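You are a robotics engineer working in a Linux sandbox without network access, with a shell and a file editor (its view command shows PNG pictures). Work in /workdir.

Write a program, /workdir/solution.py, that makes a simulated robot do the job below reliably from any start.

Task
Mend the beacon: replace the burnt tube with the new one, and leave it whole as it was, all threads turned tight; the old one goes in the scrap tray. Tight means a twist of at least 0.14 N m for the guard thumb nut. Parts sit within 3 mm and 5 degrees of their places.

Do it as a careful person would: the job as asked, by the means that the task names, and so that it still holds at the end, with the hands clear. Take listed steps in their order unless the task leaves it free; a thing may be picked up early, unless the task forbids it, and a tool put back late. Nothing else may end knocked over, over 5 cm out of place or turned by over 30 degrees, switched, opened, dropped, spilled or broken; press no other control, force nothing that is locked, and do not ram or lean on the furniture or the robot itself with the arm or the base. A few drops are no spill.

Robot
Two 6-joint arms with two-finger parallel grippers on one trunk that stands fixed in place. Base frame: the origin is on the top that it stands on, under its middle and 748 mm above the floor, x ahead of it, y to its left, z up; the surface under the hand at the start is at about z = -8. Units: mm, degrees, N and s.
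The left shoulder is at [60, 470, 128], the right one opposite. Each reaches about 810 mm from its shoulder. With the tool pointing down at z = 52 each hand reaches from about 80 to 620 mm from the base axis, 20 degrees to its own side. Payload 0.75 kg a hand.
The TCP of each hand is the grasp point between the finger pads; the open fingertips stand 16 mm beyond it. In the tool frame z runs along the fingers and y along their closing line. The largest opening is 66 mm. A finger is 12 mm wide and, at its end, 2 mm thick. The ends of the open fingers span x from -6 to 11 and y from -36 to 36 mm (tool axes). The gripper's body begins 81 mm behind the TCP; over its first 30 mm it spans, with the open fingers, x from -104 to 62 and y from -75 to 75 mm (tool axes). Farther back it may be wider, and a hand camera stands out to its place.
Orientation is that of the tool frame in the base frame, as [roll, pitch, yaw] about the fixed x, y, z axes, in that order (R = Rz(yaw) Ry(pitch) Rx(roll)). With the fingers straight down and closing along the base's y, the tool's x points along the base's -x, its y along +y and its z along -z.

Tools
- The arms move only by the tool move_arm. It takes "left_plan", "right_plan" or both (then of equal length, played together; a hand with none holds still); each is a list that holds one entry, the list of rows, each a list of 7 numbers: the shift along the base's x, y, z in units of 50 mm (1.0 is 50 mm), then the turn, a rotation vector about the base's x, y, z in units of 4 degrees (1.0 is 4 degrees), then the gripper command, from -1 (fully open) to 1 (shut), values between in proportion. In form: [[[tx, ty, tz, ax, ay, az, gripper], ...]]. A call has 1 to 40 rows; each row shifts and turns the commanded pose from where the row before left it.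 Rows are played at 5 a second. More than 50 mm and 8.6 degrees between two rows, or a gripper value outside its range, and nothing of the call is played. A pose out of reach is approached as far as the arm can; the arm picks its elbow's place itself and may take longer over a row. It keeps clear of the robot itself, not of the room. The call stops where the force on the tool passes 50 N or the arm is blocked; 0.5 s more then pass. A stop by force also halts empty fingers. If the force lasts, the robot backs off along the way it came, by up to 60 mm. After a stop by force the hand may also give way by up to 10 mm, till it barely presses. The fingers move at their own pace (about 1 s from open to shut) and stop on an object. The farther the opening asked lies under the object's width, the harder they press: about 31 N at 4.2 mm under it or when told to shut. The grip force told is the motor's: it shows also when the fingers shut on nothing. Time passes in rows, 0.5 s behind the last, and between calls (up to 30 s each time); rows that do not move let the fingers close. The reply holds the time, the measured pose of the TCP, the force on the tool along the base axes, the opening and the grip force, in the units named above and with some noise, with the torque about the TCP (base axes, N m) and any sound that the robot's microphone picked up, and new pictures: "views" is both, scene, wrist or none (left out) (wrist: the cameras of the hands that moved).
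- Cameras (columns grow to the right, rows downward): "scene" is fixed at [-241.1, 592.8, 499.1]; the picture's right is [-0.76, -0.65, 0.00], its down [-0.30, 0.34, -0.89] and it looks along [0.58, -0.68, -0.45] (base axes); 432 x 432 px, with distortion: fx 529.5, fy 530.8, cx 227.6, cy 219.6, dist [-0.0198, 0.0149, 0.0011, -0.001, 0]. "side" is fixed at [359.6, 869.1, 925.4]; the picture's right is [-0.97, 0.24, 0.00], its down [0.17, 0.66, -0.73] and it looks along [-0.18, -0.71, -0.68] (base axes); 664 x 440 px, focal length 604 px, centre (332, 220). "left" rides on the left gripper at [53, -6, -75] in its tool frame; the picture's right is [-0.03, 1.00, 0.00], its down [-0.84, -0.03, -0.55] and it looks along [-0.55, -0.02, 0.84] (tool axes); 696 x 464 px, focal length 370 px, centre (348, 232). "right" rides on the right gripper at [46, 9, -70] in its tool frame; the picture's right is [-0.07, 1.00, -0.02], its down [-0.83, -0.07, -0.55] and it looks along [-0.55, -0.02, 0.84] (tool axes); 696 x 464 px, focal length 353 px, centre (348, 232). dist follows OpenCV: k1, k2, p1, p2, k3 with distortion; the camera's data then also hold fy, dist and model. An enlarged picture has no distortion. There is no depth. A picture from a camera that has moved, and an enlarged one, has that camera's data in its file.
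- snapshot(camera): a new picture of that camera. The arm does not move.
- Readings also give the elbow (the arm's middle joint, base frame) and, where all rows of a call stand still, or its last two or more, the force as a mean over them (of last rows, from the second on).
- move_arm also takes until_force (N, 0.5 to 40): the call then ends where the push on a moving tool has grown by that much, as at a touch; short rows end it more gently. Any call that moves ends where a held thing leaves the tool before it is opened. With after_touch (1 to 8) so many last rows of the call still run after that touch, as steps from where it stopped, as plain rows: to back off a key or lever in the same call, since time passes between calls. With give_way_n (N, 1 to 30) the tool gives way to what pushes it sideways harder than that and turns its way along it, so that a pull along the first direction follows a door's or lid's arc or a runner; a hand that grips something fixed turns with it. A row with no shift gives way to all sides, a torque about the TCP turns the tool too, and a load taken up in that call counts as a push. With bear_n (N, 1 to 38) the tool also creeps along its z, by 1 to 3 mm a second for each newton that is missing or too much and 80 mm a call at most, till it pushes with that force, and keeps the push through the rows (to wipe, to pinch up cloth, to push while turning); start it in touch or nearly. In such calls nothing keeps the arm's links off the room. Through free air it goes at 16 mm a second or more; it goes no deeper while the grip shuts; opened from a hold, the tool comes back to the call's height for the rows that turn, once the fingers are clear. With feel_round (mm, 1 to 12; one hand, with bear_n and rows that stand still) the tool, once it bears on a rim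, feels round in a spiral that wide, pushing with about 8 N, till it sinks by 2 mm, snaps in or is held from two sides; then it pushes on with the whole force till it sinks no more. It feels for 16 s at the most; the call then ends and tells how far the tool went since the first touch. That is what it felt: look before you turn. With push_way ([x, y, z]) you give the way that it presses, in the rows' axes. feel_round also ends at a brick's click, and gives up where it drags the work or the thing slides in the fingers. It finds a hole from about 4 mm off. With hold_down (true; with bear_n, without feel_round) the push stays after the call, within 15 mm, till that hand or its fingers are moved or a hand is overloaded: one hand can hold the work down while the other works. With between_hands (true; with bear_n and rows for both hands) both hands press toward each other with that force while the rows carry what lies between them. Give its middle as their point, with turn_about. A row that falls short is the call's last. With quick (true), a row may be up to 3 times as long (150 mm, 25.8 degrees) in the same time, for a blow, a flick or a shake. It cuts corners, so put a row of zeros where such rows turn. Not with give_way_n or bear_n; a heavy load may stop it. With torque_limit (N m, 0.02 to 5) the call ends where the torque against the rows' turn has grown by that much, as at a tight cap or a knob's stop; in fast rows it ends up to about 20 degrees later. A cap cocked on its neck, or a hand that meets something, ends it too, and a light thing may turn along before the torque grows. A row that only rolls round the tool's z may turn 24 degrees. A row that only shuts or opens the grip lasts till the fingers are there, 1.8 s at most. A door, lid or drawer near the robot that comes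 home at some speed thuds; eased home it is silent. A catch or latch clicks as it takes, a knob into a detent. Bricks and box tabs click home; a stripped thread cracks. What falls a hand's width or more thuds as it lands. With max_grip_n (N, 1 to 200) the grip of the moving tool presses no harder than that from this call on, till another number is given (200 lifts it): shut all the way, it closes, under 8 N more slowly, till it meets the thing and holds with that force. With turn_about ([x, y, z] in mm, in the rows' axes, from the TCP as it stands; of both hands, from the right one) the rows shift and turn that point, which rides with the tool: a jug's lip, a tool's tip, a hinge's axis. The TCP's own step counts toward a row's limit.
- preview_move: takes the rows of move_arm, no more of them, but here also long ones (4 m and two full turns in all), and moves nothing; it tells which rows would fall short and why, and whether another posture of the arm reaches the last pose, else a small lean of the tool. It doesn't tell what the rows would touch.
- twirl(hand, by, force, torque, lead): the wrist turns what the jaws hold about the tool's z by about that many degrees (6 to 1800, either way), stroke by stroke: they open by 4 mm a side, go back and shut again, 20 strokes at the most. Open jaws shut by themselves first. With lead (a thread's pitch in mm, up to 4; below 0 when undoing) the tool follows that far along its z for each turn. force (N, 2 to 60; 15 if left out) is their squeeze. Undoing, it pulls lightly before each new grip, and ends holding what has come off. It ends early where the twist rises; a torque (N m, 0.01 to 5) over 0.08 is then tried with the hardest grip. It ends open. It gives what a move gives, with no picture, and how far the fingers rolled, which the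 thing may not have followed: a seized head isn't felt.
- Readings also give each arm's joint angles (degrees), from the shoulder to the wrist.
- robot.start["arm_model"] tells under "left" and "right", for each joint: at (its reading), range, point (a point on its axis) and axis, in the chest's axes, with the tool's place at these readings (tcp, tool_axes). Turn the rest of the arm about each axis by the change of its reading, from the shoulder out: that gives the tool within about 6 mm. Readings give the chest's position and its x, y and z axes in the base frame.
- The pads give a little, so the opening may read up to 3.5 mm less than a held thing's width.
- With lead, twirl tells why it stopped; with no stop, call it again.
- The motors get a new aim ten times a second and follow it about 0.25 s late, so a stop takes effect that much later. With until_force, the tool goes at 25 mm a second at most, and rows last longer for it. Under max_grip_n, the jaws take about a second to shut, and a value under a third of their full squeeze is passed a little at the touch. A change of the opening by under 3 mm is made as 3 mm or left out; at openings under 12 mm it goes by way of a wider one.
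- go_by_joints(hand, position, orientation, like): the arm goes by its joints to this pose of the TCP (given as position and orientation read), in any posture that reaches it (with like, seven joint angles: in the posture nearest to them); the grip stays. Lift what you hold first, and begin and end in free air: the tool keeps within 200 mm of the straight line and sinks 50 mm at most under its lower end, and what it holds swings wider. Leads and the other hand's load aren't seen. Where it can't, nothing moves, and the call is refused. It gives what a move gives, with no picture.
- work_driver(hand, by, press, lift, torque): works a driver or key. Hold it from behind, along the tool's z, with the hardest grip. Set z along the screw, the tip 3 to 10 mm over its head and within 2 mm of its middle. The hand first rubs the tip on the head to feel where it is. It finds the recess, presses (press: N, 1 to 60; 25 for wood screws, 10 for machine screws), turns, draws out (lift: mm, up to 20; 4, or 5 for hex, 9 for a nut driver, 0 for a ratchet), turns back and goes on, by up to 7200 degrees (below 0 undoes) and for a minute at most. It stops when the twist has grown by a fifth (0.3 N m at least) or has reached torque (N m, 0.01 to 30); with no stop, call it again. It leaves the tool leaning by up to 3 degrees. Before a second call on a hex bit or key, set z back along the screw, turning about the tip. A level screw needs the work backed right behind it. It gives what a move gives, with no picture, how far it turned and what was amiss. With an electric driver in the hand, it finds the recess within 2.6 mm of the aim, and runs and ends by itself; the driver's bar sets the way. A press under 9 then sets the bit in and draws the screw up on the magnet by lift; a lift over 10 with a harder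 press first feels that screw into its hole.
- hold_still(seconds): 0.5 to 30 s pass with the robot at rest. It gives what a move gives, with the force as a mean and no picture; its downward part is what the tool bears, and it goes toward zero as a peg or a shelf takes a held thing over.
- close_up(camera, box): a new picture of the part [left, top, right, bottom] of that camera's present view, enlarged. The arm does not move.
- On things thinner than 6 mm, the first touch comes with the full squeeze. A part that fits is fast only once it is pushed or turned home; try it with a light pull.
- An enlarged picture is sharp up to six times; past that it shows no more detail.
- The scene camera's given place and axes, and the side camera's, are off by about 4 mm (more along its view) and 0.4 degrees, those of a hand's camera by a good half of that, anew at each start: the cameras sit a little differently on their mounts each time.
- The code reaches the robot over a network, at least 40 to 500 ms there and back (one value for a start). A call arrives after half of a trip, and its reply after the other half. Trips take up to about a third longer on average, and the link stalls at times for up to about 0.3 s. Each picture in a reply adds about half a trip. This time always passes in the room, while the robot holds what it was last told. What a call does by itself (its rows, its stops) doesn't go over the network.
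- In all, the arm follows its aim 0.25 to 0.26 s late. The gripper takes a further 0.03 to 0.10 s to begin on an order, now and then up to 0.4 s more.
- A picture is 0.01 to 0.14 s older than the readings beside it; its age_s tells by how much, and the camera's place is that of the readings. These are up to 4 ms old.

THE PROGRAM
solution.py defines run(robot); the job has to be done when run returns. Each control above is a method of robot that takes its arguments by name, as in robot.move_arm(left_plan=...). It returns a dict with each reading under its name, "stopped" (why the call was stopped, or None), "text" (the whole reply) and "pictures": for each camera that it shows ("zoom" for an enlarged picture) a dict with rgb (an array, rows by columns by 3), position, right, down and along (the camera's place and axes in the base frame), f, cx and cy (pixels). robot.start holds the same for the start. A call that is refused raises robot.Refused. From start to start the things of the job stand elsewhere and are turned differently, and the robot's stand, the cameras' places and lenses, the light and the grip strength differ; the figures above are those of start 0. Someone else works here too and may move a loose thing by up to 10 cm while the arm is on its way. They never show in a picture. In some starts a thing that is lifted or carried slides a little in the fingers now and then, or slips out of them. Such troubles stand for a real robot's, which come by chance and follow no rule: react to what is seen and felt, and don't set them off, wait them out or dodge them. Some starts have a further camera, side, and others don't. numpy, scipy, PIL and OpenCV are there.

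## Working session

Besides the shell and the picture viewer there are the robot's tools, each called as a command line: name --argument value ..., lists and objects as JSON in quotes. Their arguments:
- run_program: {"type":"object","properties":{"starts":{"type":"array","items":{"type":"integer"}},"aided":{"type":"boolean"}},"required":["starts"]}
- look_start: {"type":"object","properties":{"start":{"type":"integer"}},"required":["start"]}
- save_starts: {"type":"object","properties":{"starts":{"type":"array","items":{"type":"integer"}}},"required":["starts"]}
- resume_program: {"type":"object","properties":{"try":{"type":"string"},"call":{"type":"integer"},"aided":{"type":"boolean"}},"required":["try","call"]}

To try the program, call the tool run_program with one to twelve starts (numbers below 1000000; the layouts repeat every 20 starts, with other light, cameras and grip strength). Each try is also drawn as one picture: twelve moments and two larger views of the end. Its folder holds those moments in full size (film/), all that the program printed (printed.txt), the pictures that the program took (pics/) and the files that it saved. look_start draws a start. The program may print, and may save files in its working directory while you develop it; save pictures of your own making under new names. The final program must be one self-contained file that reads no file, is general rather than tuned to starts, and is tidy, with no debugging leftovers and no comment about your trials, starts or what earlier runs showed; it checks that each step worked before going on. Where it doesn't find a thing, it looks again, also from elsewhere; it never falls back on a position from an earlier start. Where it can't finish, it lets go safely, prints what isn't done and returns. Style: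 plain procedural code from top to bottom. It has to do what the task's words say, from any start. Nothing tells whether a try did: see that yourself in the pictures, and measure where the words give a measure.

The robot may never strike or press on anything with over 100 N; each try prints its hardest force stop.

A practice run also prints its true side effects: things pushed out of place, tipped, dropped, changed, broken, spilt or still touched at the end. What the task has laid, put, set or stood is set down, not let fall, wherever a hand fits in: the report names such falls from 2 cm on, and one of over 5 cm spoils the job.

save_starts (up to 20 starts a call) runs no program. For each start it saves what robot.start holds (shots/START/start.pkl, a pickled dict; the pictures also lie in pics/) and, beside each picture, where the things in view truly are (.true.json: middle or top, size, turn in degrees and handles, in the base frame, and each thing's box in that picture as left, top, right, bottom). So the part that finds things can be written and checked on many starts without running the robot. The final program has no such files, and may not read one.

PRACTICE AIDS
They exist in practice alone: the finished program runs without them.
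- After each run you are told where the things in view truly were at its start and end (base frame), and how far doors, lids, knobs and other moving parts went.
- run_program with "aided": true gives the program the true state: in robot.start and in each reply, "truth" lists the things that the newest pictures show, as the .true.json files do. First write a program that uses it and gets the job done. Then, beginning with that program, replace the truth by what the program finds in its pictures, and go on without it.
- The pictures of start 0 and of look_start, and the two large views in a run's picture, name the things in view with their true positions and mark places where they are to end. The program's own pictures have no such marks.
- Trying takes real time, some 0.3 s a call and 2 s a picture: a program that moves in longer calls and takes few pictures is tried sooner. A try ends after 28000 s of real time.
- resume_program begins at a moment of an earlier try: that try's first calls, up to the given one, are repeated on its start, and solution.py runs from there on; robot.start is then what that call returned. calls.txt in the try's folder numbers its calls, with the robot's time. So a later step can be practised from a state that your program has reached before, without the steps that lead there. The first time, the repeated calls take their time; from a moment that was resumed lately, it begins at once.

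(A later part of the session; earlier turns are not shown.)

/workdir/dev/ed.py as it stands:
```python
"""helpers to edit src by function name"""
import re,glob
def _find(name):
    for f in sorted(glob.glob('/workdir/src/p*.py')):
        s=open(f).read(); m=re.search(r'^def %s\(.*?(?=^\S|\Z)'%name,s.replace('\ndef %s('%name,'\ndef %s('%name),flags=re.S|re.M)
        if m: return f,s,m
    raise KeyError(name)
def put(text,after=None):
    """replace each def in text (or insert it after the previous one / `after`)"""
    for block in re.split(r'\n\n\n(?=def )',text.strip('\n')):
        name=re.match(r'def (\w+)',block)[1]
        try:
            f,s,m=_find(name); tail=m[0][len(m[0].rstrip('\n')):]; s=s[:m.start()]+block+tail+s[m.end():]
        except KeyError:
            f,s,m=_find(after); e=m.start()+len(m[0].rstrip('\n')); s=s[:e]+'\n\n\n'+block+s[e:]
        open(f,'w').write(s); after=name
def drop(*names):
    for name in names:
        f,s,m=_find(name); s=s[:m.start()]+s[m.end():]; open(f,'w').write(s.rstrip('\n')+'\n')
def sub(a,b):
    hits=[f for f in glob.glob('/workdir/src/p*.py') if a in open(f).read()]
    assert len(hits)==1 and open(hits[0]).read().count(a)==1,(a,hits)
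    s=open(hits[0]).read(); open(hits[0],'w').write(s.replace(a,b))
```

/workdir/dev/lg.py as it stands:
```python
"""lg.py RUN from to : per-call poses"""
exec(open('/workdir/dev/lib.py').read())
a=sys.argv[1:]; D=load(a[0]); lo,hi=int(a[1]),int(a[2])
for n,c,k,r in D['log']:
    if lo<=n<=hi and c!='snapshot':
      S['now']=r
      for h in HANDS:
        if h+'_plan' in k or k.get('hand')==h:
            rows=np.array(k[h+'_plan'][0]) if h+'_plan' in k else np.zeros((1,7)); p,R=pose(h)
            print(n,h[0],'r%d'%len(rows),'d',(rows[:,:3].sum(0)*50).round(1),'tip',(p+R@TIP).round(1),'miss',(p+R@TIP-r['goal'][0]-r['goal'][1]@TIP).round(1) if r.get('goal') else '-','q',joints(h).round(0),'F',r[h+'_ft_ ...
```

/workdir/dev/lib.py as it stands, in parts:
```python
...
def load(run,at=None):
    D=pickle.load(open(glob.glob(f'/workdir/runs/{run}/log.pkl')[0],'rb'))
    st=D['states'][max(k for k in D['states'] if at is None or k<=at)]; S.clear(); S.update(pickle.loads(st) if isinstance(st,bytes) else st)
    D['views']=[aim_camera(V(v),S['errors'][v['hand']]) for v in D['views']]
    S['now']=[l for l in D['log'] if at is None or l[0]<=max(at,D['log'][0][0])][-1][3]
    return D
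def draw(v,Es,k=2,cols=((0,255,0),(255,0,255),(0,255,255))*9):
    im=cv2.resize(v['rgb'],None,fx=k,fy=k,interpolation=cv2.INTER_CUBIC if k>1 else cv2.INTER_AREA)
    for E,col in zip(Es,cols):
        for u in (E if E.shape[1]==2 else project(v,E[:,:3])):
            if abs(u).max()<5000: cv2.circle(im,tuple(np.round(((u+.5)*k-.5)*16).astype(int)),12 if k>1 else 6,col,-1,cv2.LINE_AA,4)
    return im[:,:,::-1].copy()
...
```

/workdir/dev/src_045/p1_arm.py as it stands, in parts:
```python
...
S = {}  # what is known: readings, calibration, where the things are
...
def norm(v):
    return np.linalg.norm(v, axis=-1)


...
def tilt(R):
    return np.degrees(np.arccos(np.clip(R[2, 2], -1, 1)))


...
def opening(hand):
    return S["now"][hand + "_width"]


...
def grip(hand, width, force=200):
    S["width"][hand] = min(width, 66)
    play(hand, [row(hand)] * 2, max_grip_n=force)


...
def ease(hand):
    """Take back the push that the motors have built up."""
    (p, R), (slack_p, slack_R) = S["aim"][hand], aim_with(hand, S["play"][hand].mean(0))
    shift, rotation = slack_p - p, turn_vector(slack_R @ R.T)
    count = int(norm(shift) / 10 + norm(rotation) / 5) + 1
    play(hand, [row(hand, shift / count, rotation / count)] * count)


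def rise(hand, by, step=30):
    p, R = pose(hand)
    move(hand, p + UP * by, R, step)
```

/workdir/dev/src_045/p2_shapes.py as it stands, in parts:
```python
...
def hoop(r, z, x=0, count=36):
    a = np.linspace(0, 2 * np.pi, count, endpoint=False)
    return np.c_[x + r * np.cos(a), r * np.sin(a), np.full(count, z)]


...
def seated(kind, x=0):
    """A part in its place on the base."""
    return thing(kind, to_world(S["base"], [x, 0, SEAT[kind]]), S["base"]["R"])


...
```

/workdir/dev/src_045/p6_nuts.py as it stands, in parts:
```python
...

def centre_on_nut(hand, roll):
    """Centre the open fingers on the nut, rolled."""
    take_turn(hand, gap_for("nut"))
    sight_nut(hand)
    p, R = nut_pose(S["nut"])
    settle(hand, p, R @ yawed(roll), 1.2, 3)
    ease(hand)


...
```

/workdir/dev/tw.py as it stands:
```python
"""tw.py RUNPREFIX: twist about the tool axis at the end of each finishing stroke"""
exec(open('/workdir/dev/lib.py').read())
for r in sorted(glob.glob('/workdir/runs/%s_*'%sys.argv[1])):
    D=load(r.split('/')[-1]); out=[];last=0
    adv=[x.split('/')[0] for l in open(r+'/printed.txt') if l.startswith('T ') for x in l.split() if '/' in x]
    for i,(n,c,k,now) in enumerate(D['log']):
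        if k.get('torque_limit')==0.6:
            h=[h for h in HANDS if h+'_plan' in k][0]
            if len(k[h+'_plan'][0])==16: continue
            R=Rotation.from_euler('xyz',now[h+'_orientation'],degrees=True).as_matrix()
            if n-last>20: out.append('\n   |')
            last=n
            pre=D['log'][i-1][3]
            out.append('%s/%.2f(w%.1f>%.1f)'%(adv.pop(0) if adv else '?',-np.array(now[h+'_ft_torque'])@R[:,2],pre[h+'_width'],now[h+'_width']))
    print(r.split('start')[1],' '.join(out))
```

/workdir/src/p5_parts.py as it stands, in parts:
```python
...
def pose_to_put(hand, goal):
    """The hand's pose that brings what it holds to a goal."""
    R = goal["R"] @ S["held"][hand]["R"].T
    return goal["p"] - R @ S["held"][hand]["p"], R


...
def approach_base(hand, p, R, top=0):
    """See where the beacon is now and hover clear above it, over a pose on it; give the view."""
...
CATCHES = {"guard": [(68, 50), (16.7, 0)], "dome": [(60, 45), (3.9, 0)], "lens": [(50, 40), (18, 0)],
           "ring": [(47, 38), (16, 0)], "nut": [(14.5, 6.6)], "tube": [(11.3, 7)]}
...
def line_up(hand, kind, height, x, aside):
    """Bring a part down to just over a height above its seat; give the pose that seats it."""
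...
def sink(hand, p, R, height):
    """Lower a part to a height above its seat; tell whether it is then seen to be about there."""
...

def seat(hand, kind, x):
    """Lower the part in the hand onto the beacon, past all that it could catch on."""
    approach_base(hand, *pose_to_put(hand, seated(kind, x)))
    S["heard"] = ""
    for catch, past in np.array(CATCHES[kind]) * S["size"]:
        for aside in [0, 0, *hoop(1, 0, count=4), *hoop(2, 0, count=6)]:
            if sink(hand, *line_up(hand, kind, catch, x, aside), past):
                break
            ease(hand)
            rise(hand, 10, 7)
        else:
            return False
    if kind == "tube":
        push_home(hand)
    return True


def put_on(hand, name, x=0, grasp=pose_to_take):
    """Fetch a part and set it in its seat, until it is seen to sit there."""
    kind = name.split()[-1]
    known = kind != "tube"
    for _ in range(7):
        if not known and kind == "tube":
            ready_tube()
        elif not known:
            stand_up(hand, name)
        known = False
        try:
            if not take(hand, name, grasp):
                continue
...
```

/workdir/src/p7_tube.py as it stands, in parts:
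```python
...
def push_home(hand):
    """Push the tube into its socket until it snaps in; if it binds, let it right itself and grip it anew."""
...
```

```bash
cd /workdir; cat dev/tight.py; python dev/tw.py 044; python dev/tw.py 046; cat dev/nt.py
```

```text
def ny(hand):
    r=call('snapshot',camera=hand); p=S['nut']['p']
    n=[t for t in r['truth'] if 'nut' in t['name']]; b=_TRUTH['beacon base']
    t=min(n,key=lambda t:norm(np.array(t['centre'])-p))
    return wrap(t['yaw']-b['yaw']),b['yaw']
def tighten(hand):
    out=[]
    for w in (-1,1):
        play(hand,[row(hand,rotation=S["aim"][hand][1][:,2]*w*2.5)]*2); out.append('%.2f'%S['now'][hand+'_ft_torque'][2])
    y0=ny(hand); b0=y0[1]
    for k in range(10):
        tw=wrench(hand,1,angle=20); y=ny(hand)
        out.append('%d/%.2f'%(-wrap(y[0]-y0[0]),tw)); y0=y
        if abs(wrap(y[1]-b0))>15: break
    print('T',' '.join(out),'base',wrap(y[1]-b0),S['heard'][-30:])
26 
28 
   | 17/0.35(w18.7>18.9) 14/0.39(w17.9>17.8) 0/0.41(w18.9>17.6) 1/0.39(w19.0>17.6) 0/0.35(w19.0>17.6) 0/0.30(w19.0>17.6) 0/0.31(w19.0>17.6) 1/0.32(w19.0>17.6) 0/0.35(w19.0>17.8) 0/0.34(w19.0>17.8) 
   | -1/0.31(w19.4>17.6)
29 
   | 7/0.14(w18.6>19.0) 1/0.05(w18.0>18.6) 0/0.25(w17.8>18.0) 1/0.31(w17.8>18.8) 1/0.32(w17.8>18.8) 9/0.13(w17.8>18.4) 0/0.36(w18.2>18.4) 11/0.24(w18.2>17.6) 0/0.20(w19.0>17.6) 1/0.19(w19.2>17.6) 
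   | 4/0.39(w18.8>17.6) 2/0.53(w21.6>18.4) 1/0.40(w19.0>17.8) 0/0.32(w19.0>17.8) 1/0.41(w19.0>17.8) 0/0.41(w19.0>17.8) 0/0.37(w19.0>17.8) 1/0.29(w19.0>18.0) 0/0.41(w19.0>17.8) 0/0.24(w19.0>18.0)
31 
   | 17/0.63(w19.2>19.2) 16/0.31(w18.5>18.2) 18/0.42(w19.5>19.5) 19/0.49(w18.8>18.8) 7/0.54(w19.0>18.0) 7/0.42(w19.5>18.8) 15/0.52(w19.5>19.5) 4/-0.37(w18.5>18.5) 15/0.52(w18.2>18.2) 2/-0.52(w19.5>18.5) 
   | 14/0.73(w19.0>19.0) 1/-0.04(w18.8>18.2) 1/0.02(w19.0>18.5) 11/0.45(w18.8>18.2) 13/0.34(w19.5>19.2) 18/0.39(w19.5>19.2) 1/-0.05(w18.5>18.5) 10/0.47(w18.5>18.0) 5/0.54(w19.5>18.2) 10/0.45(w22.5>19.2)
32 
33 
   | 5/0.27(w19.5>19.9) 2/0.30(w19.1>19.5) 12/0.41(w19.1>19.5) 10/0.41(w18.3>18.7) 0/0.55(w19.5>18.7) 1/0.37(w19.5>18.3) 1/0.42(w19.5>18.3) 0/0.42(w19.9>18.3) 6/0.48(w19.1>18.7) -1/0.33(w19.9>18.3) 
   | 7/0.15(w19.5>18.3) 13/0.20(w19.9>19.5) 8/0.21(w19.5>19.9) 19/0.26(w18.7>18.7) 10/0.35(w18.3>18.3) 0/0.18(w19.9>18.7) -2/0.31(w23.4>20.7) 0/0.10(w19.9>18.3) 1/0.36(w19.9>18.3) 1/0.22(w19.9>18.7)
37 
   | 2/0.54(w19.2>18.6) 1/0.24(w19.2>18.6) 9/0.18(w19.4>18.4) -1/0.25(w19.7>18.4) 1/0.26(w19.7>18.4) 15/0.22(w19.7>19.7) 0/0.30(w19.2>19.7) 1/0.32(w18.9>19.2) 0/0.29(w19.2>19.7) 18/0.30(w19.2>19.2) 
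   | 7/0.34(w19.4>18.4) 0/0.25(w19.7>18.6) 2/0.29(w19.7>18.4) 0/0.14(w19.7>18.4) 17/0.27(w19.7>19.7) 0/0.32(w18.9>19.7) 1/0.29(w18.6>19.7) 6/0.32(w18.6>19.4) 0/0.40(w18.4>19.4) 1/0.39(w18.4>19.4)
39 
40 
44 
   | 14/0.22(w19.3>19.3) 20/0.37(w18.2>18.2) 4/0.40(w19.1>18.2) 7/0.33(w19.3>18.6) 14/0.42(w19.3>19.3) 18/0.47(w18.6>18.4) 4/0.50(w18.9>18.2) 1/0.36(w19.1>18.2) 1/0.49(w19.3>18.2) 1/0.31(w19.3>18.2) 
   | 7/0.38(w18.6>19.3) 6/0.24(w18.2>19.1) 16/0.20(w18.2>18.2) 18/0.19(w19.3>19.3) 17/0.31(w18.6>18.6) 9/0.30(w18.9>17.9) 16/0.26(w19.3>19.1) 0/0.33(w20.0>18.2) 0/0.56(w19.8>19.6)
50 
   | 7/0.44(w19.6>19.6) 1/0.51(w20.0>19.4) 1/0.52(w20.2>19.4) 6/0.20(w20.2>18.9) 0/0.17(w20.5>18.9) -1/0.15(w20.5>19.1) 0/0.26(w20.5>18.9) 1/0.15(w20.5>19.1) 7/-0.11(w20.5>19.6) 0/0.07(w20.5>19.8) 
   | 2/0.13(w20.5>19.1) 2/0.13(w20.5>18.9) 0/0.07(w20.5>19.1) 7/0.17(w20.5>19.8) 0/-0.00(w20.2>19.8) 0/0.08(w20.2>19.8) 0/0.02(w20.2>19.6) 0/-0.14(w20.2>19.8) 7/0.17(w20.2>20.2) 0/0.20(w19.8>20.5)
58 
   | 2/0.38(w18.4>17.7) 7/0.32(w18.7>17.7) 1/0.20(w18.7>17.7) 0/0.12(w18.7>17.3) 0/0.14(w19.0>17.3) 0/0.13(w19.0>17.7) 1/0.23(w19.0>17.3) 0/0.03(w19.0>17.7) 0/0.12(w19.0>17.7) 0/0.16(w19.0>17.3) 
   | 5/0.33(w17.7>18.7) 10/0.18(w17.7>18.0) 7/0.23(w17.7>17.7) 4/0.30(w18.7>17.3) 0/0.21(w19.0>17.3) 11/0.25(w18.0>17.7) 0/0.27(w18.4>18.7) 0/0.18(w18.7>18.7) 15/0.27(w18.4>18.7) 15/0.38(w17.7>17.7)
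60 
   | ?/0.19(w18.9>18.9) ?/0.33(w18.9>19.2) ?/0.36(w18.9>17.7) ?/0.27(w17.7>18.0) ?/0.31(w18.6>18.6) ?/0.33(w18.6>18.9) ?/0.09(w19.2>18.0) ?/0.47(w18.0>18.0) 
   | ?/0.33(w18.6>17.7) ?/0.43(w18.0>18.0) ?/0.18(w18.6>18.9) ?/0.47(w18.9>18.0) ?/0.29(w18.3>18.9) ?/0.27(w18.9>18.0) ?/0.16(w18.3>18.9) ?/0.20(w18.9>18.0)
61 
   | ?/0.23(w19.1>17.9) ?/0.52(w17.9>18.3) ?/0.32(w19.1>18.7) ?/0.41(w19.1>19.1) ?/0.33(w19.1>17.6) ?/0.46(w17.6>18.7) ?/0.26(w19.1>17.6) ?/0.49(w17.6>18.7) 
   | ?/0.48(w17.9>18.7) ?/0.39(w18.7>18.7) ?/0.21(w19.1>17.9) ?/0.29(w17.9>17.9) ?/0.27(w18.3>19.1) ?/0.43(w18.7>17.9) ?/0.50(w20.7>18.3)
62 
66 
   | ?/-0.03(w16.2>0.0) 
   | ?/0.21(w19.7>19.1) ?/0.56(w19.0>18.6)
67 
   | ?/0.42(w18.1>18.9) ?/0.11(w18.9>18.9) ?/0.23(w18.9>17.8) ?/0.45(w17.8>18.1) ?/0.15(w18.9>19.2) ?/0.39(w19.2>18.1) ?/0.26(w18.5>18.5) ?/0.39(w18.1>18.5) 
   | ?/0.23(w18.5>18.1) ?/0.46(w18.5>18.9) ?/0.25(w19.2>19.2) ?/0.32(w19.2>18.1) ?/0.38(w18.5>18.9) ?/0.12(w18.9>19.2) ?/0.53(w18.9>18.1) ?/0.21(w18.1>19.2)
69 
   | ?/-0.01(w18.8>18.2) ?/0.47(w19.9>22.1) ?/0.21(w18.8>16.5) ?/0.34(w18.5>17.9) ?/0.21(w18.5>19.0) ?/0.69(w19.9>17.6) ?/0.27(w18.5>19.0) ?/0.03(w19.0>18.2) 
   | ?/0.15(w18.8>18.8) ?/0.48(w18.8>17.9) ?/0.29(w18.5>19.0) ?/0.05(w19.0>18.2) ?/0.48(w17.9>18.2) ?/0.26(w18.2>19.0) ?/0.43(w18.8>17.6) ?/0.32(w17.9>19.0)
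70 
   | ?/0.44(w20.4>20.1) ?/0.54(w20.1>19.2) 
   | ?/0.54(w20.1>19.2) ?/-0.05(w19.2>19.2)
72 
   | ?/0.25(w18.6>18.4) ?/0.31(w18.6>18.6) ?/0.35(w19.0>19.0) ?/0.15(w19.0>18.7) ?/0.41(w18.1>17.9) ?/0.55(w18.1>18.2) 
   | ?/0.28(w18.9>18.9) ?/0.42(w19.0>19.0) ?/0.35(w19.2>17.9) ?/0.62(w18.2>17.9) ?/0.25(w18.9>19.0) ?/0.46(w19.0>18.1) ?/0.35(w18.7>19.0) ?/0.39(w19.0>18.1)
75 
   | ?/0.20(w18.9>18.1) ?/0.34(w18.4>18.6) ?/0.19(w19.2>19.4) ?/0.37(w19.4>18.4) ?/0.24(w18.9>19.7) ?/0.32(w19.7>18.4) ?/0.30(w18.9>18.9) ?/0.20(w18.9>19.4) 
   | ?/0.15(w19.2>18.1) ?/0.20(w18.4>19.2) ?/0.20(w19.4>19.4) ?/0.02(w19.4>18.9) ?/0.26(w18.4>18.1) ?/0.25(w18.4>19.7) ?/0.29(w19.7>18.1) ?/0.51(w18.4>18.4)
76 
   | ?/0.31(w18.4>18.4) ?/0.35(w18.4>19.1) ?/0.14(w19.4>18.4) ?/0.31(w18.0>18.0) ?/0.30(w24.5>20.5) ?/0.36(w19.1>18.0) ?/0.34(w18.4>18.4) ?/0.31(w18.7>19.1) 
   | ?/0.25(w18.4>18.7) ?/0.43(w19.1>19.1) ?/0.49(w23.4>20.2) ?/0.50(w18.4>18.7)
77 
   | ?/0.24(w19.1>18.9) ?/0.26(w19.1>19.5) ?/0.23(w19.1>18.3) ?/0.30(w18.5>19.5) ?/0.21(w19.7>18.3) ?/0.31(w18.5>19.5) ?/0.29(w19.7>19.1) ?/0.41(w18.9>19.3) 
   | ?/0.48(w18.7>19.3) ?/0.29(w19.1>19.3) ?/0.08(w19.5>18.7) ?/0.35(w18.7>18.5) ?/0.34(w18.9>18.9) ?/0.46(w18.7>18.7) ?/0.21(w19.3>19.3) ?/0.61(w19.3>18.5)
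79 
   | ?/0.44(w18.1>18.8) ?/0.24(w19.0>19.4) ?/0.36(w19.0>17.9) ?/0.44(w17.9>17.9) 
   | ?/0.19(w19.2>17.9) ?/0.39(w17.9>17.9) ?/0.27(w18.6>18.6) ?/0.36(w18.6>18.8) ?/0.10(w19.2>18.6) ?/0.36(w18.6>17.9) ?/0.43(w18.6>18.8) ?/0.34(w18.8>19.2)
"""nt.py RUNPREFIX: nut angle (relative to base) at start and round each wrench"""
exec(open('/workdir/dev/lib.py').read())
import re
for r in sorted(glob.glob('/workdir/runs/%s_*'%sys.argv[1])):
    txt=open(r+'/say.txt').read(); D=load(r.split('/')[-1])
    W=[(int(n),h,int(w),rest,res) for n,h,w,rest,res in re.findall(r'\[(\d+) \d+s\]   wrench\((\w+) (-?1)(.*?)\) -> (\w+)',txt)]
    def ang(v,near):
        b=[t for t in v['truth'] if t['name']=='beacon base']; n=[t for t in v['truth'] if 'nut' in t['name'] and norm(np.array(t['centre'][:2])-near[:2])<25]
        return (round(wrap(n[0]['yaw']-b[0]['yaw'])),n[0]['centre'][2]-b[0]['centre'][2]) if b and n else None
    out=[];last=None
    for n,h,w,rest,res in W:
        near=D['states'][n]['nut']['p']; stud=D['states'][n]['stud']
        be=[a for v in D['views'] if v['n']<n for a in [ang(v,near)] if a][-1:]
        af=[a for v in D['views'] if v['n']>n for a in [ang(v,near)] if a][:1]
        l=[l for l in D['log'] if l[0]<=n and l[2].get('torque_limit')][-1]
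        row=re.findall(r'row (\d+)',l[3]['stopped'] or 'row 99')[0]
        if (stud,w)!=last: out.append('| %+d%s %s'%(stud,'on' if w>0 else 'off',be[0] if be else ''))
        last=(stud,w)
        if w>0: out.append('%s:r%s T%.2f d%s'%(rest.strip(),row,l[3][h+'_ft_torque'][2],wrap(af[0][0]-be[0][0]) if af and be else '?'))
    print(r.split('start')[1],' '.join(out))
```

```bash
cd /workdir; grep -n "MARK screw_on" -A200 runs/046_start66/say.txt | cut -c1-170 | head -60; python dev/lg.py 046_start66 905 945 | cut -c1-220
```

```text
77:[807 1256s] MARK screw_on(first nut)
78-[807 1256s]   choose_stance(60) -> right
79-[807 1256s] MARK put_on(right first nut 60)
80-[856 1316s]   sink(right [183.    67.2   58.95] A) -> True
81-[863 1325s]   sight_on_beacon(right nut 60) -> <nut [183.8  68.9  40.1] yaw -90.7 tilt 0.2 m 0.75>
82-[863 1325s]   put_on(right first nut 60) -> None
83-[866 1329s]   sight_on_beacon(right nut 60) -> <nut [183.7  69.1  40.3] yaw -90.6 tilt 0.2 m 0.81>
84-[866 1329s] MARK turn_tight(right <nut [183.7  69.1  40.3] yaw -90.6 tilt 0.2 m 0.81>)
85-[922 1494s]   spin(right 1) -> 4.75
86-[929 1508s]   wrench(right 1 0.24) -> 0.43
87-[937 1520s]   !  stopped in row 8 (right hand): the held thing left the tool; the comma [0.02, -0.03]
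88-[938 1522s]   wrench(right 1) -> -0.03
89-[939 1522s]   tighten(right) -> None
90-[943 1528s]   turn_tight(right <nut [183.7  69.1  40.3] yaw -90.6 tilt 0.2 m 0.81>) -> True
91-[943 1528s]   screw_on(first nut) -> None
92:[943 1528s] MARK screw_on(second nut)
93-[943 1528s]   choose_stance(-60) -> left
94-[943 1528s] MARK put_on(left second nut -60)
95-[974 1572s]   sink(left [225.81 181.75  59.96] A) -> True
96-[981 1581s]   sight_on_beacon(left nut -60) -> <nut [225.1 178.6  39.2] yaw -109.0 tilt 0.2 m 0.90>
97-[981 1581s]   put_on(left second nut -60) -> None
98-[984 1585s]   sight_on_beacon(left nut -60) -> <nut [225.1 178.3  39.1] yaw -109.5 tilt 0.3 m 0.88>
99-[984 1585s] MARK turn_tight(left <nut [225.1 178.3  39.1] yaw -109.5 tilt 0.3 m 0.88>)
100-[1039 1733s]   !  stopped in row 34 (left hand): the torque grew by the amount asked; th [0.0, -0.01]
101-[1044 1738s]   spin(left 1) -> 5.26
102-[1049 1748s]   !  stopped in row 13 (left hand): the torque grew by the amount asked; th [-0.25, -0.01]
103-[1050 1750s]   wrench(left 1 0.24) -> inf
104-[1058 1762s]   wrench(left 1) -> 0.21
105-[1067 1774s]   wrench(left 1) -> 0.54
106-[1068 1774s]   tighten(left) -> None
107-[1072 1779s]   turn_tight(left <nut [225.1 178.3  39.1] yaw -109.5 tilt 0.3 m 0.88>) -> True
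108-[1072 1779s]   screw_on(second nut) -> None
109-[1074 1786s] MARK end
110-[1074 1786s] real 1842.2998452186584 cpu 63.561999625
905 r r2 d [-3.   3.3 10.3] tip [188.7  47.7  44.2] miss - q [ 76.  48.  55.   1.  73. -35.] F [-0.7, -0.9, -0.6] T 0.03 w 29.3 0.1  
906 r r36 d [0. 0. 0.] tip [188.9  49.7  45.9] miss - q [ 76.  48.  55.   2.  73. -35.] F [1.0, 4.6, 0.3] T -0.06 w 29.3 0.0  
908 r r1 d [-0.7 -3.4  7.6] tip [188.1  46.7  47.5] miss [-0.   0.2  1.6] q [ 76.  48.  56.   2.  73. -36.] F [2.4, 9.9, 0.7] T -0.08 w 29.3 0.2  
909 r r1 d [-0.   0.9 -5.6] tip [187.8  46.6  47.3] miss - q [ 76.  48.  56.   2.  73. -36.] F [-0.5, 0.0, -0.4] T -0.05 w 29.3 0.1  
910 r r36 d [0. 0. 0.] tip [188.8  46.6  48. ] miss - q [ 76.  48.  56.   2.  73. -35.] F [0.8, -0.5, -1.0] T -0.09 w 30.1 0.0  
912 r r1 d [ 2.5 -4.2  2.8] tip [187.9  44.7  45.2] miss [-0.6  0.8  0.3] q [ 75.  47.  57.   2.  72. -35.] F [1.6, 9.5, -1.5] T -0.07 w 30.1 0.1  
913 r r1 d [-2.2  1.6 -5.5] tip [187.2  44.1  44.5] miss - q [ 75.  47.  57.   2.  72. -35.] F [-0.5, -0.5, -0.8] T -0.04 w 30.1 0.1  
914 r r36 d [0. 0. 0.] tip [189.4  44.1  45.2] miss - q [ 75.  47.  57.   2.  72. -35.] F [0.9, 3.6, 0.2] T -0.09 w 29.4 0.0  
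916 r r1 d [ 4.2 -5.8  5.3] tip [188.7  40.2  45. ] miss [-0.3 -0.5 -0.2] q [ 75.  46.  59.   2.  72. -36.] F [0.2, 8.7, -0.3] T -0.06 w 29.4 0.0  
917 r r1 d [-3.4  1.8 -5.5] tip [188.1  39.4  45. ] miss - q [ 75.  46.  59.   2.  72. -36.] F [0.6, -1.1, -1.1] T -0.04 w 29.4 0.1  
918 r r36 d [0. 0. 0.] tip [188.8  39.4  45.7] miss - q [ 75.  46.  58.   1.  72. -35.] F [0.7, 0.2, -0.4] T -0.07 w 29.8 0.0  
920 r r1 d [-3.3 12.5 -4.5] tip [188.4  49.5  44.8] miss [-0.5 -1.7 -0.8] q [ 76.  48.  55.   2.  73. -35.] F [-2.0, -8.7, -0.9] T -0.06 w 29.8 0.1  
921 r r1 d [ 1.4  2.  -0.5] tip [188.7  51.3  44.9] miss [-0.2  0.1  0.1] q [ 76.  49.  54.   2.  74. -35.] F [-1.7, -8.6, 0.7] T 0.08 w 29.5 0.1  
922 r r2 d [ 2.9 -0.8  8.1] tip [188.9  51.5  44.9] miss - q [ 76.  49.  54.   2.  73. -35.] F [-0.3, -0.3, -0.2] T -0.03 w 29.6 0.1  
924 r r1 d [0.1 0.2 0. ] tip [188.9  51.5  44.9] miss - q [ 76.  49.  54.   2.  73. -35.] F [-1.3, -4.5, -2.2] T -0.05 w 29.6 0.0  
925 r r2 d [0. 0. 0.] tip [188.9  51.7  45. ] miss - q [ 76.  49.  54.   2.  73. -35.] F [-0.8, -3.7, 0.3] T 0.1 w 19.8 32.9  
926 r r5 d [ -2.2 -10.5 -29.7] tip [188.9  51.8  44.9] miss - q [ 76.  49.  54.   2.  73. -35.] F [-1.0, -2.1, 15.3] T 0.19 w 19.8 33.0  
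927 r r16 d [0. 0. 0.] tip [186.1  50.4  42.6] miss - q [76. 49. 54.  1. 74.  4.] F [-1.2, -3.0, 14.7] T 0.43 w 18.4 33.5  
928 r r4 d [ 1.6  9.5 27.3] tip [186.3  50.4  43.1] miss - q [76. 49. 54.  1. 74.  5.] F [-0.8, -2.8, -0.1] T 0.03 w 18.4 32.5  
929 r r2 d [0. 0. 0.] tip [187.1  51.3  43.2] miss - q [76. 49. 54.  1. 73.  5.] F [-0.2, -2.8, -2.4] T 0.02 w 29.4 0.1  
931 r r6 d [ 4.8  3.5 -3.9] tip [194.7  54.9  45.8] miss [4.5 0.9 2.6] q [ 75.  50.  53.   2.  74. -35.] F [-2.1, -9.7, -0.4] T -0.13 w 29.4 0.1  
932 r r1 d [-8.5 -0.5 11. ] tip [191.6  55.5  45.9] miss [1.4 1.6 0.1] q [ 75.  49.  53.   2.  74. -35.] F [2.9, 10.6, -1.2] T -0.13 w 29.4 0.0  
933 r r1 d [-1.3 -1.4  0.6] tip [188.8  55.8  46.9] miss [-1.4  1.8  1. ] q [ 76.  49.  53.   2.  74. -35.] F [2.7, 10.5, -1.1] T -0.03 w 29.4 0.2  
934 r r1 d [ 0.6  0.4 -6.6] tip [188.   54.4  46.5] miss - q [ 76.  49.  54.   2.  74. -36.] F [0.1, 2.1, 0.0] T 0.03 w 29.4 0.0  
935 r r2 d [0. 0. 0.] tip [187.8  54.1  46.6] miss - q [ 76.  49.  54.   2.  74. -35.] F [-0.5, -5.5, 0.1] T 0.03 w 16.3 33.5  
936 r r5 d [ -2.5 -11.2 -28.2] tip [187.7  54.   46.5] miss - q [ 76.  49.  54.   2.  74. -35.] F [-0.2, -1.2, 14.7] T -0.06 w 16.2 33.1  
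937 r r8 d [0. 0. 0.] tip [185.5  47.8  38.9] miss - q [ 76.  49.  54.   1.  74. -16.] F [-0.5, -4.7, -0.7] T -0.03 w 0.0 23.2 stopped in row 8 (right hand): the held thing left the tool; the commanded pose is now the me
938 r r2 d [0. 0. 0.] tip [185.6  46.   38.8] miss - q [ 76.  49.  54.   1.  75. -16.] F [-0.7, -5.2, -0.8] T 0.03 w 30.0 0.1  
940 r r1 d [ 0.1 -1.7 -0.2] tip [185.7  46.8  38.6] miss - q [ 76.  49.  54.   1.  74. -16.] F [0.1, 1.9, 0.7] T -0.03 w 30.0 0.0  
941 r r2 d [0. 0. 0.] tip [185.7  46.8  38.6] miss - q [ 76.  49.  54.   1.  74. -16.] F [-0.1, 2.1, 0.7] T -0.04 w 30.0 0.0  
942 r r2 d [ 0.8  1.8 20.9] tip [185.4  45.7  46.6] miss [-0.3 -1.1 -4. ] q [ 76.  49.  53.   1.  76. -16.] F [0.5, 2.0, -3.5] T -0.05 w 30.0 0.0  
943 r r3 d [ 0.9 -1.  33.9] tip [185.   47.3  80.8] miss [-0.7  0.5  0.4] q [ 76.  48.  49.   1.  81. -16.] F [0.3, 2.0, -2.6] T 0.05 w 30.0 0.1  
944 r r17 d [ 116.3 -384.   219.4] tip [ 305.2 -329.3  316.7] miss [-1.5  0.7  2.7] q [ 29.  -0.  71.  -0. 110.  29.] F [0.5, 0.3, -3.5] T 0.11 w 30.0 0.1  
945 l r2 d [0. 0. 0.] tip [326.6 380.8 313.3] miss - q [-18.  -1.  72.  -1. 109. -19.] F [-1.8, -0.1, -2.6] T 0.0 w 29.9 0.0  
```

```bash
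cd /workdir; python dev/lg.py 046_start77 1017 1062 | cut -c1-200; cat dev/ov.py; python - <<'E'
exec(open('/workdir/dev/lib.py').read())
D=load('046_start77')
for v in D['views']:
    if 1016<v['n']<1100:
        print(v['n'],[(t['name'][:16],t['centre'],t.get('tilt')) for t in v['truth'] if 'nut' in t['name'] or 'base' in t['name']])
for f in D['fits']:
    if 1016<f['n']<1100: print(f['n'],f['kind'],f['p'].round(1),round(tilt(f['R']),1),round(f['match'],2),f['who'][-1])
E
```

```text
1017 r r3 d [-2.  -2.4 58.3] tip [287.2 -99.4 133.9] miss [ 0.4 -0.9 -0.1] q [ 57.  25.  75.   5.  76. -32.] F [-0.6, 0.4, -3.4] T 0.08 w 29.4 0.0  
1018 r r15 d [-79.7 160.6 -15.7] tip [210.2  64.4 125.1] miss [ -7.6 -22.7  -8.9] q [ 75.  58.  21.  -3. 100.  99.] F [-2.7, -13.1, -4.0] T 0.12 w 29.4 0.1  
1019 r r5 d [ 17.1  25.8 -98.1] tip [220.2  90.4  28.9] miss [2.4 3.3 2.9] q [ 75.  66.  25.  -3.  88. 100.] F [-2.6, -6.8, 0.2] T 0.04 w 29.4 0.0  
1021 r r1 d [-3.6 -3.7 -0.4] tip [217.8  87.3  27. ] miss [-0.7  1.4 -1.9] q [ 75.  66.  25.  -2.  89. 100.] F [-2.7, -6.7, -0.1] T -0.06 w 29.4 0.1  
1022 r r2 d [  1.1  -4.7 -21.2] tip [218.6  82.8   9.4] miss [ 0.1 -3.1 -5.6] q [ 75.  67.  27.  -3.  87. 100.] F [0.7, 2.8, 1.5] T 0.06 w 29.4 0.1  
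1023 r r1 d [-1.2  3.2 -3.9] tip [217.8  85.6   4.1] miss [-0.7 -0.3 -1.3] q [ 75.  67.  28.  -3.  85. 100.] F [1.0, 3.7, 1.5] T 0.08 w 29.4 0.1  
1024 r r1 d [ 1.4  0.2 -5. ] tip [218.7  87.1   2.1] miss [0.3 1.2 3. ] q [ 75.  67.  28.  -3.  85. 100.] F [-0.5, 0.6, 2.4] T -0.07 w 29.4 0.0  
1025 r r1 d [-0.3 -1.  -4.7] tip [218.7  85.3  -4.5] miss [ 0.3 -0.5 -2. ] q [ 75.  68.  28.  -3.  85. 100.] F [-1.5, -4.3, 1.1] T -0.07 w 29.4 0.0  
1026 r r2 d [0. 0. 0.] tip [219.2  84.9  -5.6] miss - q [ 75.  67.  29.  -3.  84. 100.] F [1.6, 7.0, 4.4] T -0.08 w 19.9 18.7  
1027 r r3 d [ 0.6  3.2 46.2] tip [219.4  83.3  19.7] miss [ 0.2 -1.7  0.3] q [75. 66. 26. -3. 88. 99.] F [-0.4, -0.1, -3.6] T -0.04 w 19.9 17.5  
1028 r r4 d [ -4.1 -16.3  73.3] tip [216.5  72.2  97.2] miss [ -2.9 -11.1  -0.7] q [75. 62. 19. -3. 99. 99.] F [-0.4, -1.4, -4.1] T -0.05 w 19.9 18.2  
1029 r r8 d [ 33.9 -57.1  36.6] tip [254.5  19.9 139.5] miss [ 2.8 -0.5 -0.8] q [ 69.  51.  31.  -1. 100. 141.] F [5.1, 12.7, 2.5] T 0.09 w 19.9 18.1  
1031 r r1 d [-8.7  1.8  0.6] tip [249.7  19.8 140.4] miss [-0.5  0.9  0.2] q [ 69.  50.  33.  -1.  99. 141.] F [4.9, 13.6, 2.1] T 0.1 w 19.9 18.4  
1032 r r5 d [  5.5  -0.5 -75.7] tip [249.3  18.6  78.4] miss [-0.9 -0.3 -1. ] q [ 69.  50.  45.  -2.  87. 141.] F [0.4, 1.9, 2.7] T 0.1 w 19.9 18.0  
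1034 r r2 d [  1.6   3.5 -13.7] tip [249.8  22.4  65.2] miss [-0.7  1.1  0.6] q [ 69.  51.  46.  -1.  85. 141.] F [-0.1, 1.4, 1.5] T -0.09 w 19.9 18.2  
1035 r r1 d [ 1.8 -1.4 -2.5] tip [251.5  21.1  62.2] miss [ 1.  -0.3 -0.5] q [ 69.  51.  46.  -1.  85. 141.] F [0.0, 1.6, 1.4] T 0.01 w 19.9 18.0  
1036 r r1 d [-2.5  0.9 -2.5] tip [251.2  21.   60.5] miss [ 0.7 -0.4  0.8] q [ 69.  51.  47.  -1.  85. 141.] F [-0.5, 0.6, 2.3] T -0.05 w 19.9 18.1  
1037 r r1 d [-0.6  0.4 -2.5] tip [249.3  20.5  54.4] miss [-1.2 -0.8 -3.6] q [ 69.  51.  47.  -1.  84. 141.] F [-2.8, -5.1, -0.1] T -0.07 w 19.9 18.4  
1038 r r2 d [ 3.2  1.1 26.5] tip [250.9  19.7  64.6] miss [ 0.4 -1.6  0. ] q [ 69.  51.  46.  -1.  86. 141.] F [-0.9, 0.0, -3.9] T 0.07 w 19.9 17.9  
1039 r r1 d [ -1.7   1.7 -11.4] tip [250.8  24.1  66.2] miss [0.3 2.8 4. ] q [ 69.  51.  46.  -1.  85. 141.] F [0.9, 4.9, 0.8] T -0.06 w 19.9 18.2  
1040 r r1 d [ 0.4 -3.6 -6.1] tip [250.5  22.1  64.4] miss [0.  0.8 0.8] q [ 69.  51.  46.  -1.  85. 141.] F [1.0, 2.2, 1.8] T -0.12 w 19.9 18.1  
1041 r r1 d [ 0.4  0.3 -2.6] tip [250.7  21.   63. ] miss [ 0.1 -0.4  1.1] q [ 69.  51.  47.  -1.  85. 141.] F [-0.3, 2.5, 1.9] T -0.08 w 19.9 18.3  
1042 r r1 d [-1.1  0.8 -2.5] tip [250.8  21.6  61.4] miss [0.3 0.2 0.9] q [ 69.  51.  47.  -1.  84. 141.] F [-0.3, 0.8, 2.3] T -0.04 w 19.9 17.7  
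1043 r r1 d [-0.3 -0.2 -2.5] tip [250.8  22.   58.9] miss [ 0.3  0.7 -0. ] q [ 69.  51.  47.  -1.  84. 141.] F [-0.2, -0.2, 1.4] T -0.06 w 19.9 18.0  
1044 r r1 d [-0.3 -0.6 -1.8] tip [250.4  21.4  56. ] miss [-0.1  0.  -1.1] q [ 69.  51.  47.  -1.  84. 141.] F [0.6, 3.0, 2.6] T -0.07 w 19.9 18.3  
1045 r r1 d [ 1.2 -0.4 -2.5] tip [250.7  21.2  54.4] miss [ 0.2 -0.1  0.9] q [ 69.  51.  48.  -1.  83. 141.] F [-0.4, 2.5, 1.9] T -0.1 w 19.9 17.9  
1046 r r1 d [-1.6  0.7 -2.5] tip [250.5  21.1  52.9] miss [-0.  -0.2  1. ] q [ 69.  51.  48.  -1.  83. 141.] F [0.2, 1.1, 2.4] T 0.08 w 19.9 18.2  
1047 r r1 d [ 0.   0.2 -2.5] tip [250.5  21.3  50.6] miss [-0.  -0.   0.2] q [ 69.  51.  48.  -1.  83. 141.] F [0.5, 1.4, 3.0] T 0.09 w 19.9 18.1  
1048 r r1 d [ 0.3 -0.  -2.5] tip [250.6  21.6  50.5] miss [0.1 0.3 2.4] q [ 69.  51.  48.  -1.  83. 141.] F [-0.4, 2.4, 7.9] T 0.06 w 19.9 18.3  
1049 r r1 d [ 0.3 -0.4 -2.5] tip [250.6  22.7  49.6] miss [0.  1.4 1.6] q [ 69.  51.  48.  -1.  82. 141.] F [1.1, 4.7, 9.4] T 0.09 w 19.9 18.2  
1050 r r1 d [ 0.1 -1.3 -2.5] tip [250.   21.6  44.9] miss [-0.5  0.3 -2.2] q [ 69.  52.  49.  -1.  82. 141.] F [-1.2, -1.3, 3.3] T 0.05 w 19.7 17.3  
1052 r r2 d [-2.4  2.3 10.6] tip [250.   21.6  44.9] miss - q [ 69.  52.  49.  -1.  82. 141.] F [2.7, 6.0, 0.4] T 0.03 w 19.7 18.2  
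1053 r r2 d [-0.1  0.7 20.6] tip [248.2  17.5  54.1] miss [-1.8 -4.1 -0.8] q [ 69.  51.  49.  -1.  83. 141.] F [0.0, 1.4, -4.4] T -0.09 w 19.5 17.6  
1054 r r3 d [ 4.1 -4.1 19.2] tip [251.   20.6  79.3] miss [0.8 0.  1.2] q [ 66.  41.  61.   8.  69. 136.] F [4.0, 9.3, -0.8] T -0.04 w 19.5 17.2  
1056 r r3 d [  1.3  -0.8 -17.9] tip [248.5  23.2  63. ] miss [-0.9  1.7  1.5] q [ 63.  37.  74.  19.  54. 126.] F [2.9, 8.8, -0.8] T -0.03 w 19.5 16.9  
1057 r r2 d [  1.4  -3.  -15.3] tip [249.5  22.9  62.5] miss [0.1 1.4 2. ] q [ 63.  37.  74.  18.  54. 126.] F [0.5, 5.1, 4.8] T 0.06 w 19.7 17.2  
1058 r r1 d [-0.3 -1.5 -5.7] tip [249.4  23.3  62.1] miss [0.1 1.8 2.1] q [ 63.  37.  74.  18.  53. 126.] F [-0.3, 3.8, 8.2] T -0.13 w 19.7 17.5  
1059 r r1 d [-1.2 -0.2  4.6] tip [249.   22.1  61.6] miss [-0.4  0.6  0.1] q [ 63.  37.  74.  18.  54. 127.] F [-0.3, 1.7, 5.0] T -0.03 w 19.5 19.6  
1060 r r1 d [ 1.5  0.8 -5.1] tip [249.2  23.4  60.8] miss [-0.1  1.9  1.7] q [ 63.  37.  74.  18.  53. 127.] F [-0.6, 2.7, 6.3] T -0.17 w 19.5 20.2  
1061 r r1 d [-0.9 -3.1 -2.9] tip [248.9  23.6  60.6] miss [-0.5  2.1  2.3] q [ 63.  37.  74.  18.  53. 126.] F [1.9, 8.6, 7.2] T -0.01 w 19.5 19.7  
1062 r r1 d [ 0.4 -2.  -2.5] tip [249.2  23.4  60.4] miss [-0.2  1.9  2.4] q [ 63.  37.  74.  18.  53. 127.] F [0.7, 8.2, 9.7] T 0.02 w 19.5 19.3  
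"""ov.py RUN [from to] [filter]  : tile views with their fits -> dev/t.png (env K scale, N columns, CROP)"""
import os
exec(open('/workdir/dev/lib.py').read())
a=sys.argv[1:]
D=load(a[0]+'*' if len(a[0])<4 else a[0])
lo,hi=(int(a[1]),int(a[2])) if len(a)>2 else (0,10**6)
flt=a[3] if len(a)>3 else ''
K=float(os.environ.get('K',.7)); ims=[]
for v in D['views']:
    if not lo<=v['n']<=hi: continue
    fs=[f for f in D['fits'] if f['view']==v['id']]
    if flt and not any(flt in ' '.join(f['who']) for f in fs): continue
    im=draw(v,[] if os.environ.get('RAW') else [f['px'] for f in fs[-3:]],K)
    if os.environ.get('CROP'):
        c=[int(float(x)*K) for x in os.environ['CROP'].split(',')]; im=im[c[1]:c[3],c[0]:c[2]].copy()
    ims.append(label(im,'%d %s '%(v['n'],v['hand'][0])+' '.join('%s:%.2f'%(f['kind'],f['match']) for f in fs[-3:])))
ims=ims[::int(os.environ.get('STEP',1))]
print(len(ims)); tile(ims,min(len(ims),int(os.environ.get('N',3))))
1020 [('beacon base', [271.0, -38.0, 23.0], 0), ('guard thumb nut', [223.0, 87.0, 2.0], 0), ('guard thumb nut', [288.0, -95.0, 44.0], 0)]
1030 [('beacon base', [271.0, -38.0, 23.0], 0), ('guard thumb nut', [257.0, 20.0, 147.0], 1), ('guard thumb nut', [288.0, -95.0, 44.0], 0)]
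1033 [('beacon base', [271.0, -38.0, 23.0], 0), ('guard thumb nut', [252.0, 18.0, 83.0], 0), ('guard thumb nut', [288.0, -95.0, 44.0], 0)]
1051 [('beacon base', [271.0, -38.0, 23.0], 0), ('guard thumb nut', [253.0, 22.0, 54.0], 24), ('guard thumb nut', [288.0, -95.0, 44.0], 0)]
1055 [('beacon base', [271.0, -39.0, 23.0], 0), ('guard thumb nut', [254.0, 19.0, 88.0], 8), ('guard thumb nut', [288.0, -96.0, 44.0], 0)]
1095 [('beacon base', [268.0, -45.0, 23.0], 0), ('guard thumb nut', [253.0, 26.0, 58.0], 4), ('guard thumb nut', [288.0, -101.0, 44.0], 0)]
1099 [('beacon base', [268.0, -45.0, 23.0], 0), ('guard thumb nut', [253.0, 18.0, 88.0], 3), ('guard thumb nut', [288.0, -101.0, 44.0], 0)]
1020 nut [220.9  84.7  -8.2] 0.0 0.9 see
1030 base [268.2 -39.7  27.2] 0.0 0.66 follow_base
1030 base [268.2 -39.7  27.2] 0.0 0.67 follow_base
1033 nut [249.   16.6  74.9] 0.4 0.54 measure_hold
1033 nut [249.1  14.9  72.3] 0.6 0.79 measure_hold
1033 base [267.8 -39.3  26.9] 0.0 0.51 follow_base
1033 base [267.8 -39.3  26.9] 0.0 0.49 follow_base
1051 nut [250.2  18.4  42.1] 0.3 0.41 measure_hold
1051 nut [250.2  18.4  44. ] 13.4 0.65 measure_hold
1055 nut [251.   18.5  79.5] 0.2 0.63 measure_hold
1055 nut [251.7  15.1  76.8] 11.1 0.86 measure_hold
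1055 base [267.9 -40.3  26.5] 0.0 0.53 follow_base
1055 base [267.9 -40.3  26.5] 0.0 0.53 follow_base
1095 nut [250.1  24.   46.8] 0.9 0.91 measure_hold
1099 nut [249.7  16.4  77.5] 0.2 0.9 measure_hold
1099 base [268.7 -41.1  27.3] 0.0 0.23 follow_base
1099 base [264.8 -46.3  26.5] 0.0 0.85 follow_base
```

```bash
cd /workdir; python - <<'E'
exec(open('/workdir/dev/lib.py').read())
D=load('046_start77')
v=[v for v in D['views'] if v['n']==1033][0]
fs=[f for f in D['fits'] if f['n']==1033]
a=draw(v,[f['px'] for f in fs[:3]],2)
cv2.imwrite('dev/t.png',a)
print(S['size'])
E
```

```text
0.9935449017542562
```

View /workdir/dev/t.png

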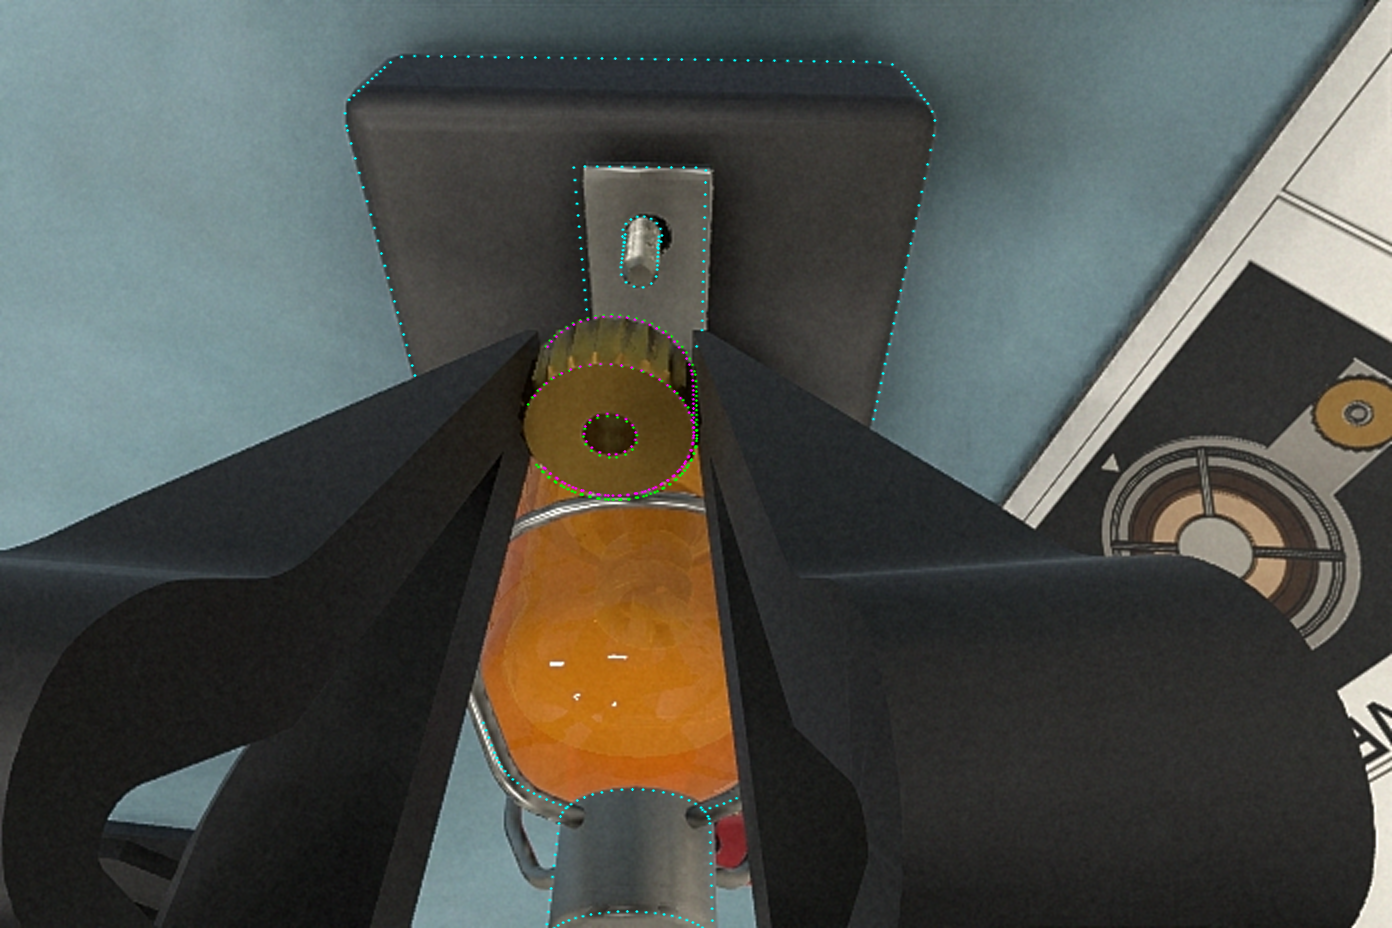

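```bash
cd /workdir; cp -r src dev/src_049; python - <<'E'
import sys; sys.path.insert(0,'dev')
from ed import *
put('''
def seat(hand, kind, x):
    """Lower the part in the hand onto the beacon, past all that it could catch on; tell whether that worked."""
    approach_base(hand, *pose_to_put(hand, seated(kind, x)))
    S["heard"], axis = "", S["held"][hand]["R"][:, 2]
    for catch, past in np.array(CATCHES[kind]) * S["size"]:
        for aside in [0, 0, *hoop(1.2, 0, count=4)]:
            if sink(hand, *line_up(hand, kind, catch, x, aside), past):
                break
            ease(hand)
            rise(hand, 10, 7)
            if norm(S["held"][hand]["R"][:, 2] - axis) > 0.14:  # it has swivelled between the fingers
                return False
        else:
            return False
    if kind == "tube":
        push_home(hand)
    return True


def grip_nut(hand, roll):
    """Shut the fingers on the nut's whole width."""
    for _ in range(3):
        centre_on_nut(hand, roll)
        grip(hand, 0)
        if abs(opening(hand) - S["nut width"]) < 2:
            return
    raise Slipped
''',after='centre_on_nut')
E
grep -n "def grip_nut" -B3 -A12 src/p5* src/p6*; grep -n "light grip" src/*
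```

```text
src/p5_parts.py-644-    return True
src/p5_parts.py-645-
src/p5_parts.py-646-
src/p5_parts.py:647:def grip_nut(hand, roll):
src/p5_parts.py-648-    """Shut the fingers on the nut's whole width."""
src/p5_parts.py-649-    for _ in range(3):
src/p5_parts.py-650-        centre_on_nut(hand, roll)
src/p5_parts.py-651-        grip(hand, 0)
src/p5_parts.py-652-        if abs(opening(hand) - S["nut width"]) < 2:
src/p5_parts.py-653-            return
src/p5_parts.py-654-    raise Slipped
src/p5_parts.py-655-
src/p5_parts.py-656-
src/p5_parts.py-657-def put_on(hand, name, x=0, grasp=pose_to_take):
src/p5_parts.py-658-    """Fetch a part and set it in its seat, until it is seen to sit there."""
src/p5_parts.py-659-    kind = name.split()[-1]
src/p6_nuts.py:61:    S["light grip"] = opening(hand) - 0.6
src/p6_nuts.py:77:    there = [row(hand, rotation=half * share, width=S["light grip"]) for share in (1, 1, 0)]
src/p6_nuts.py:165:            S["light grip"] -= 0.4
src/p6_nuts.py:184:        S["light grip"] -= 0.4
```

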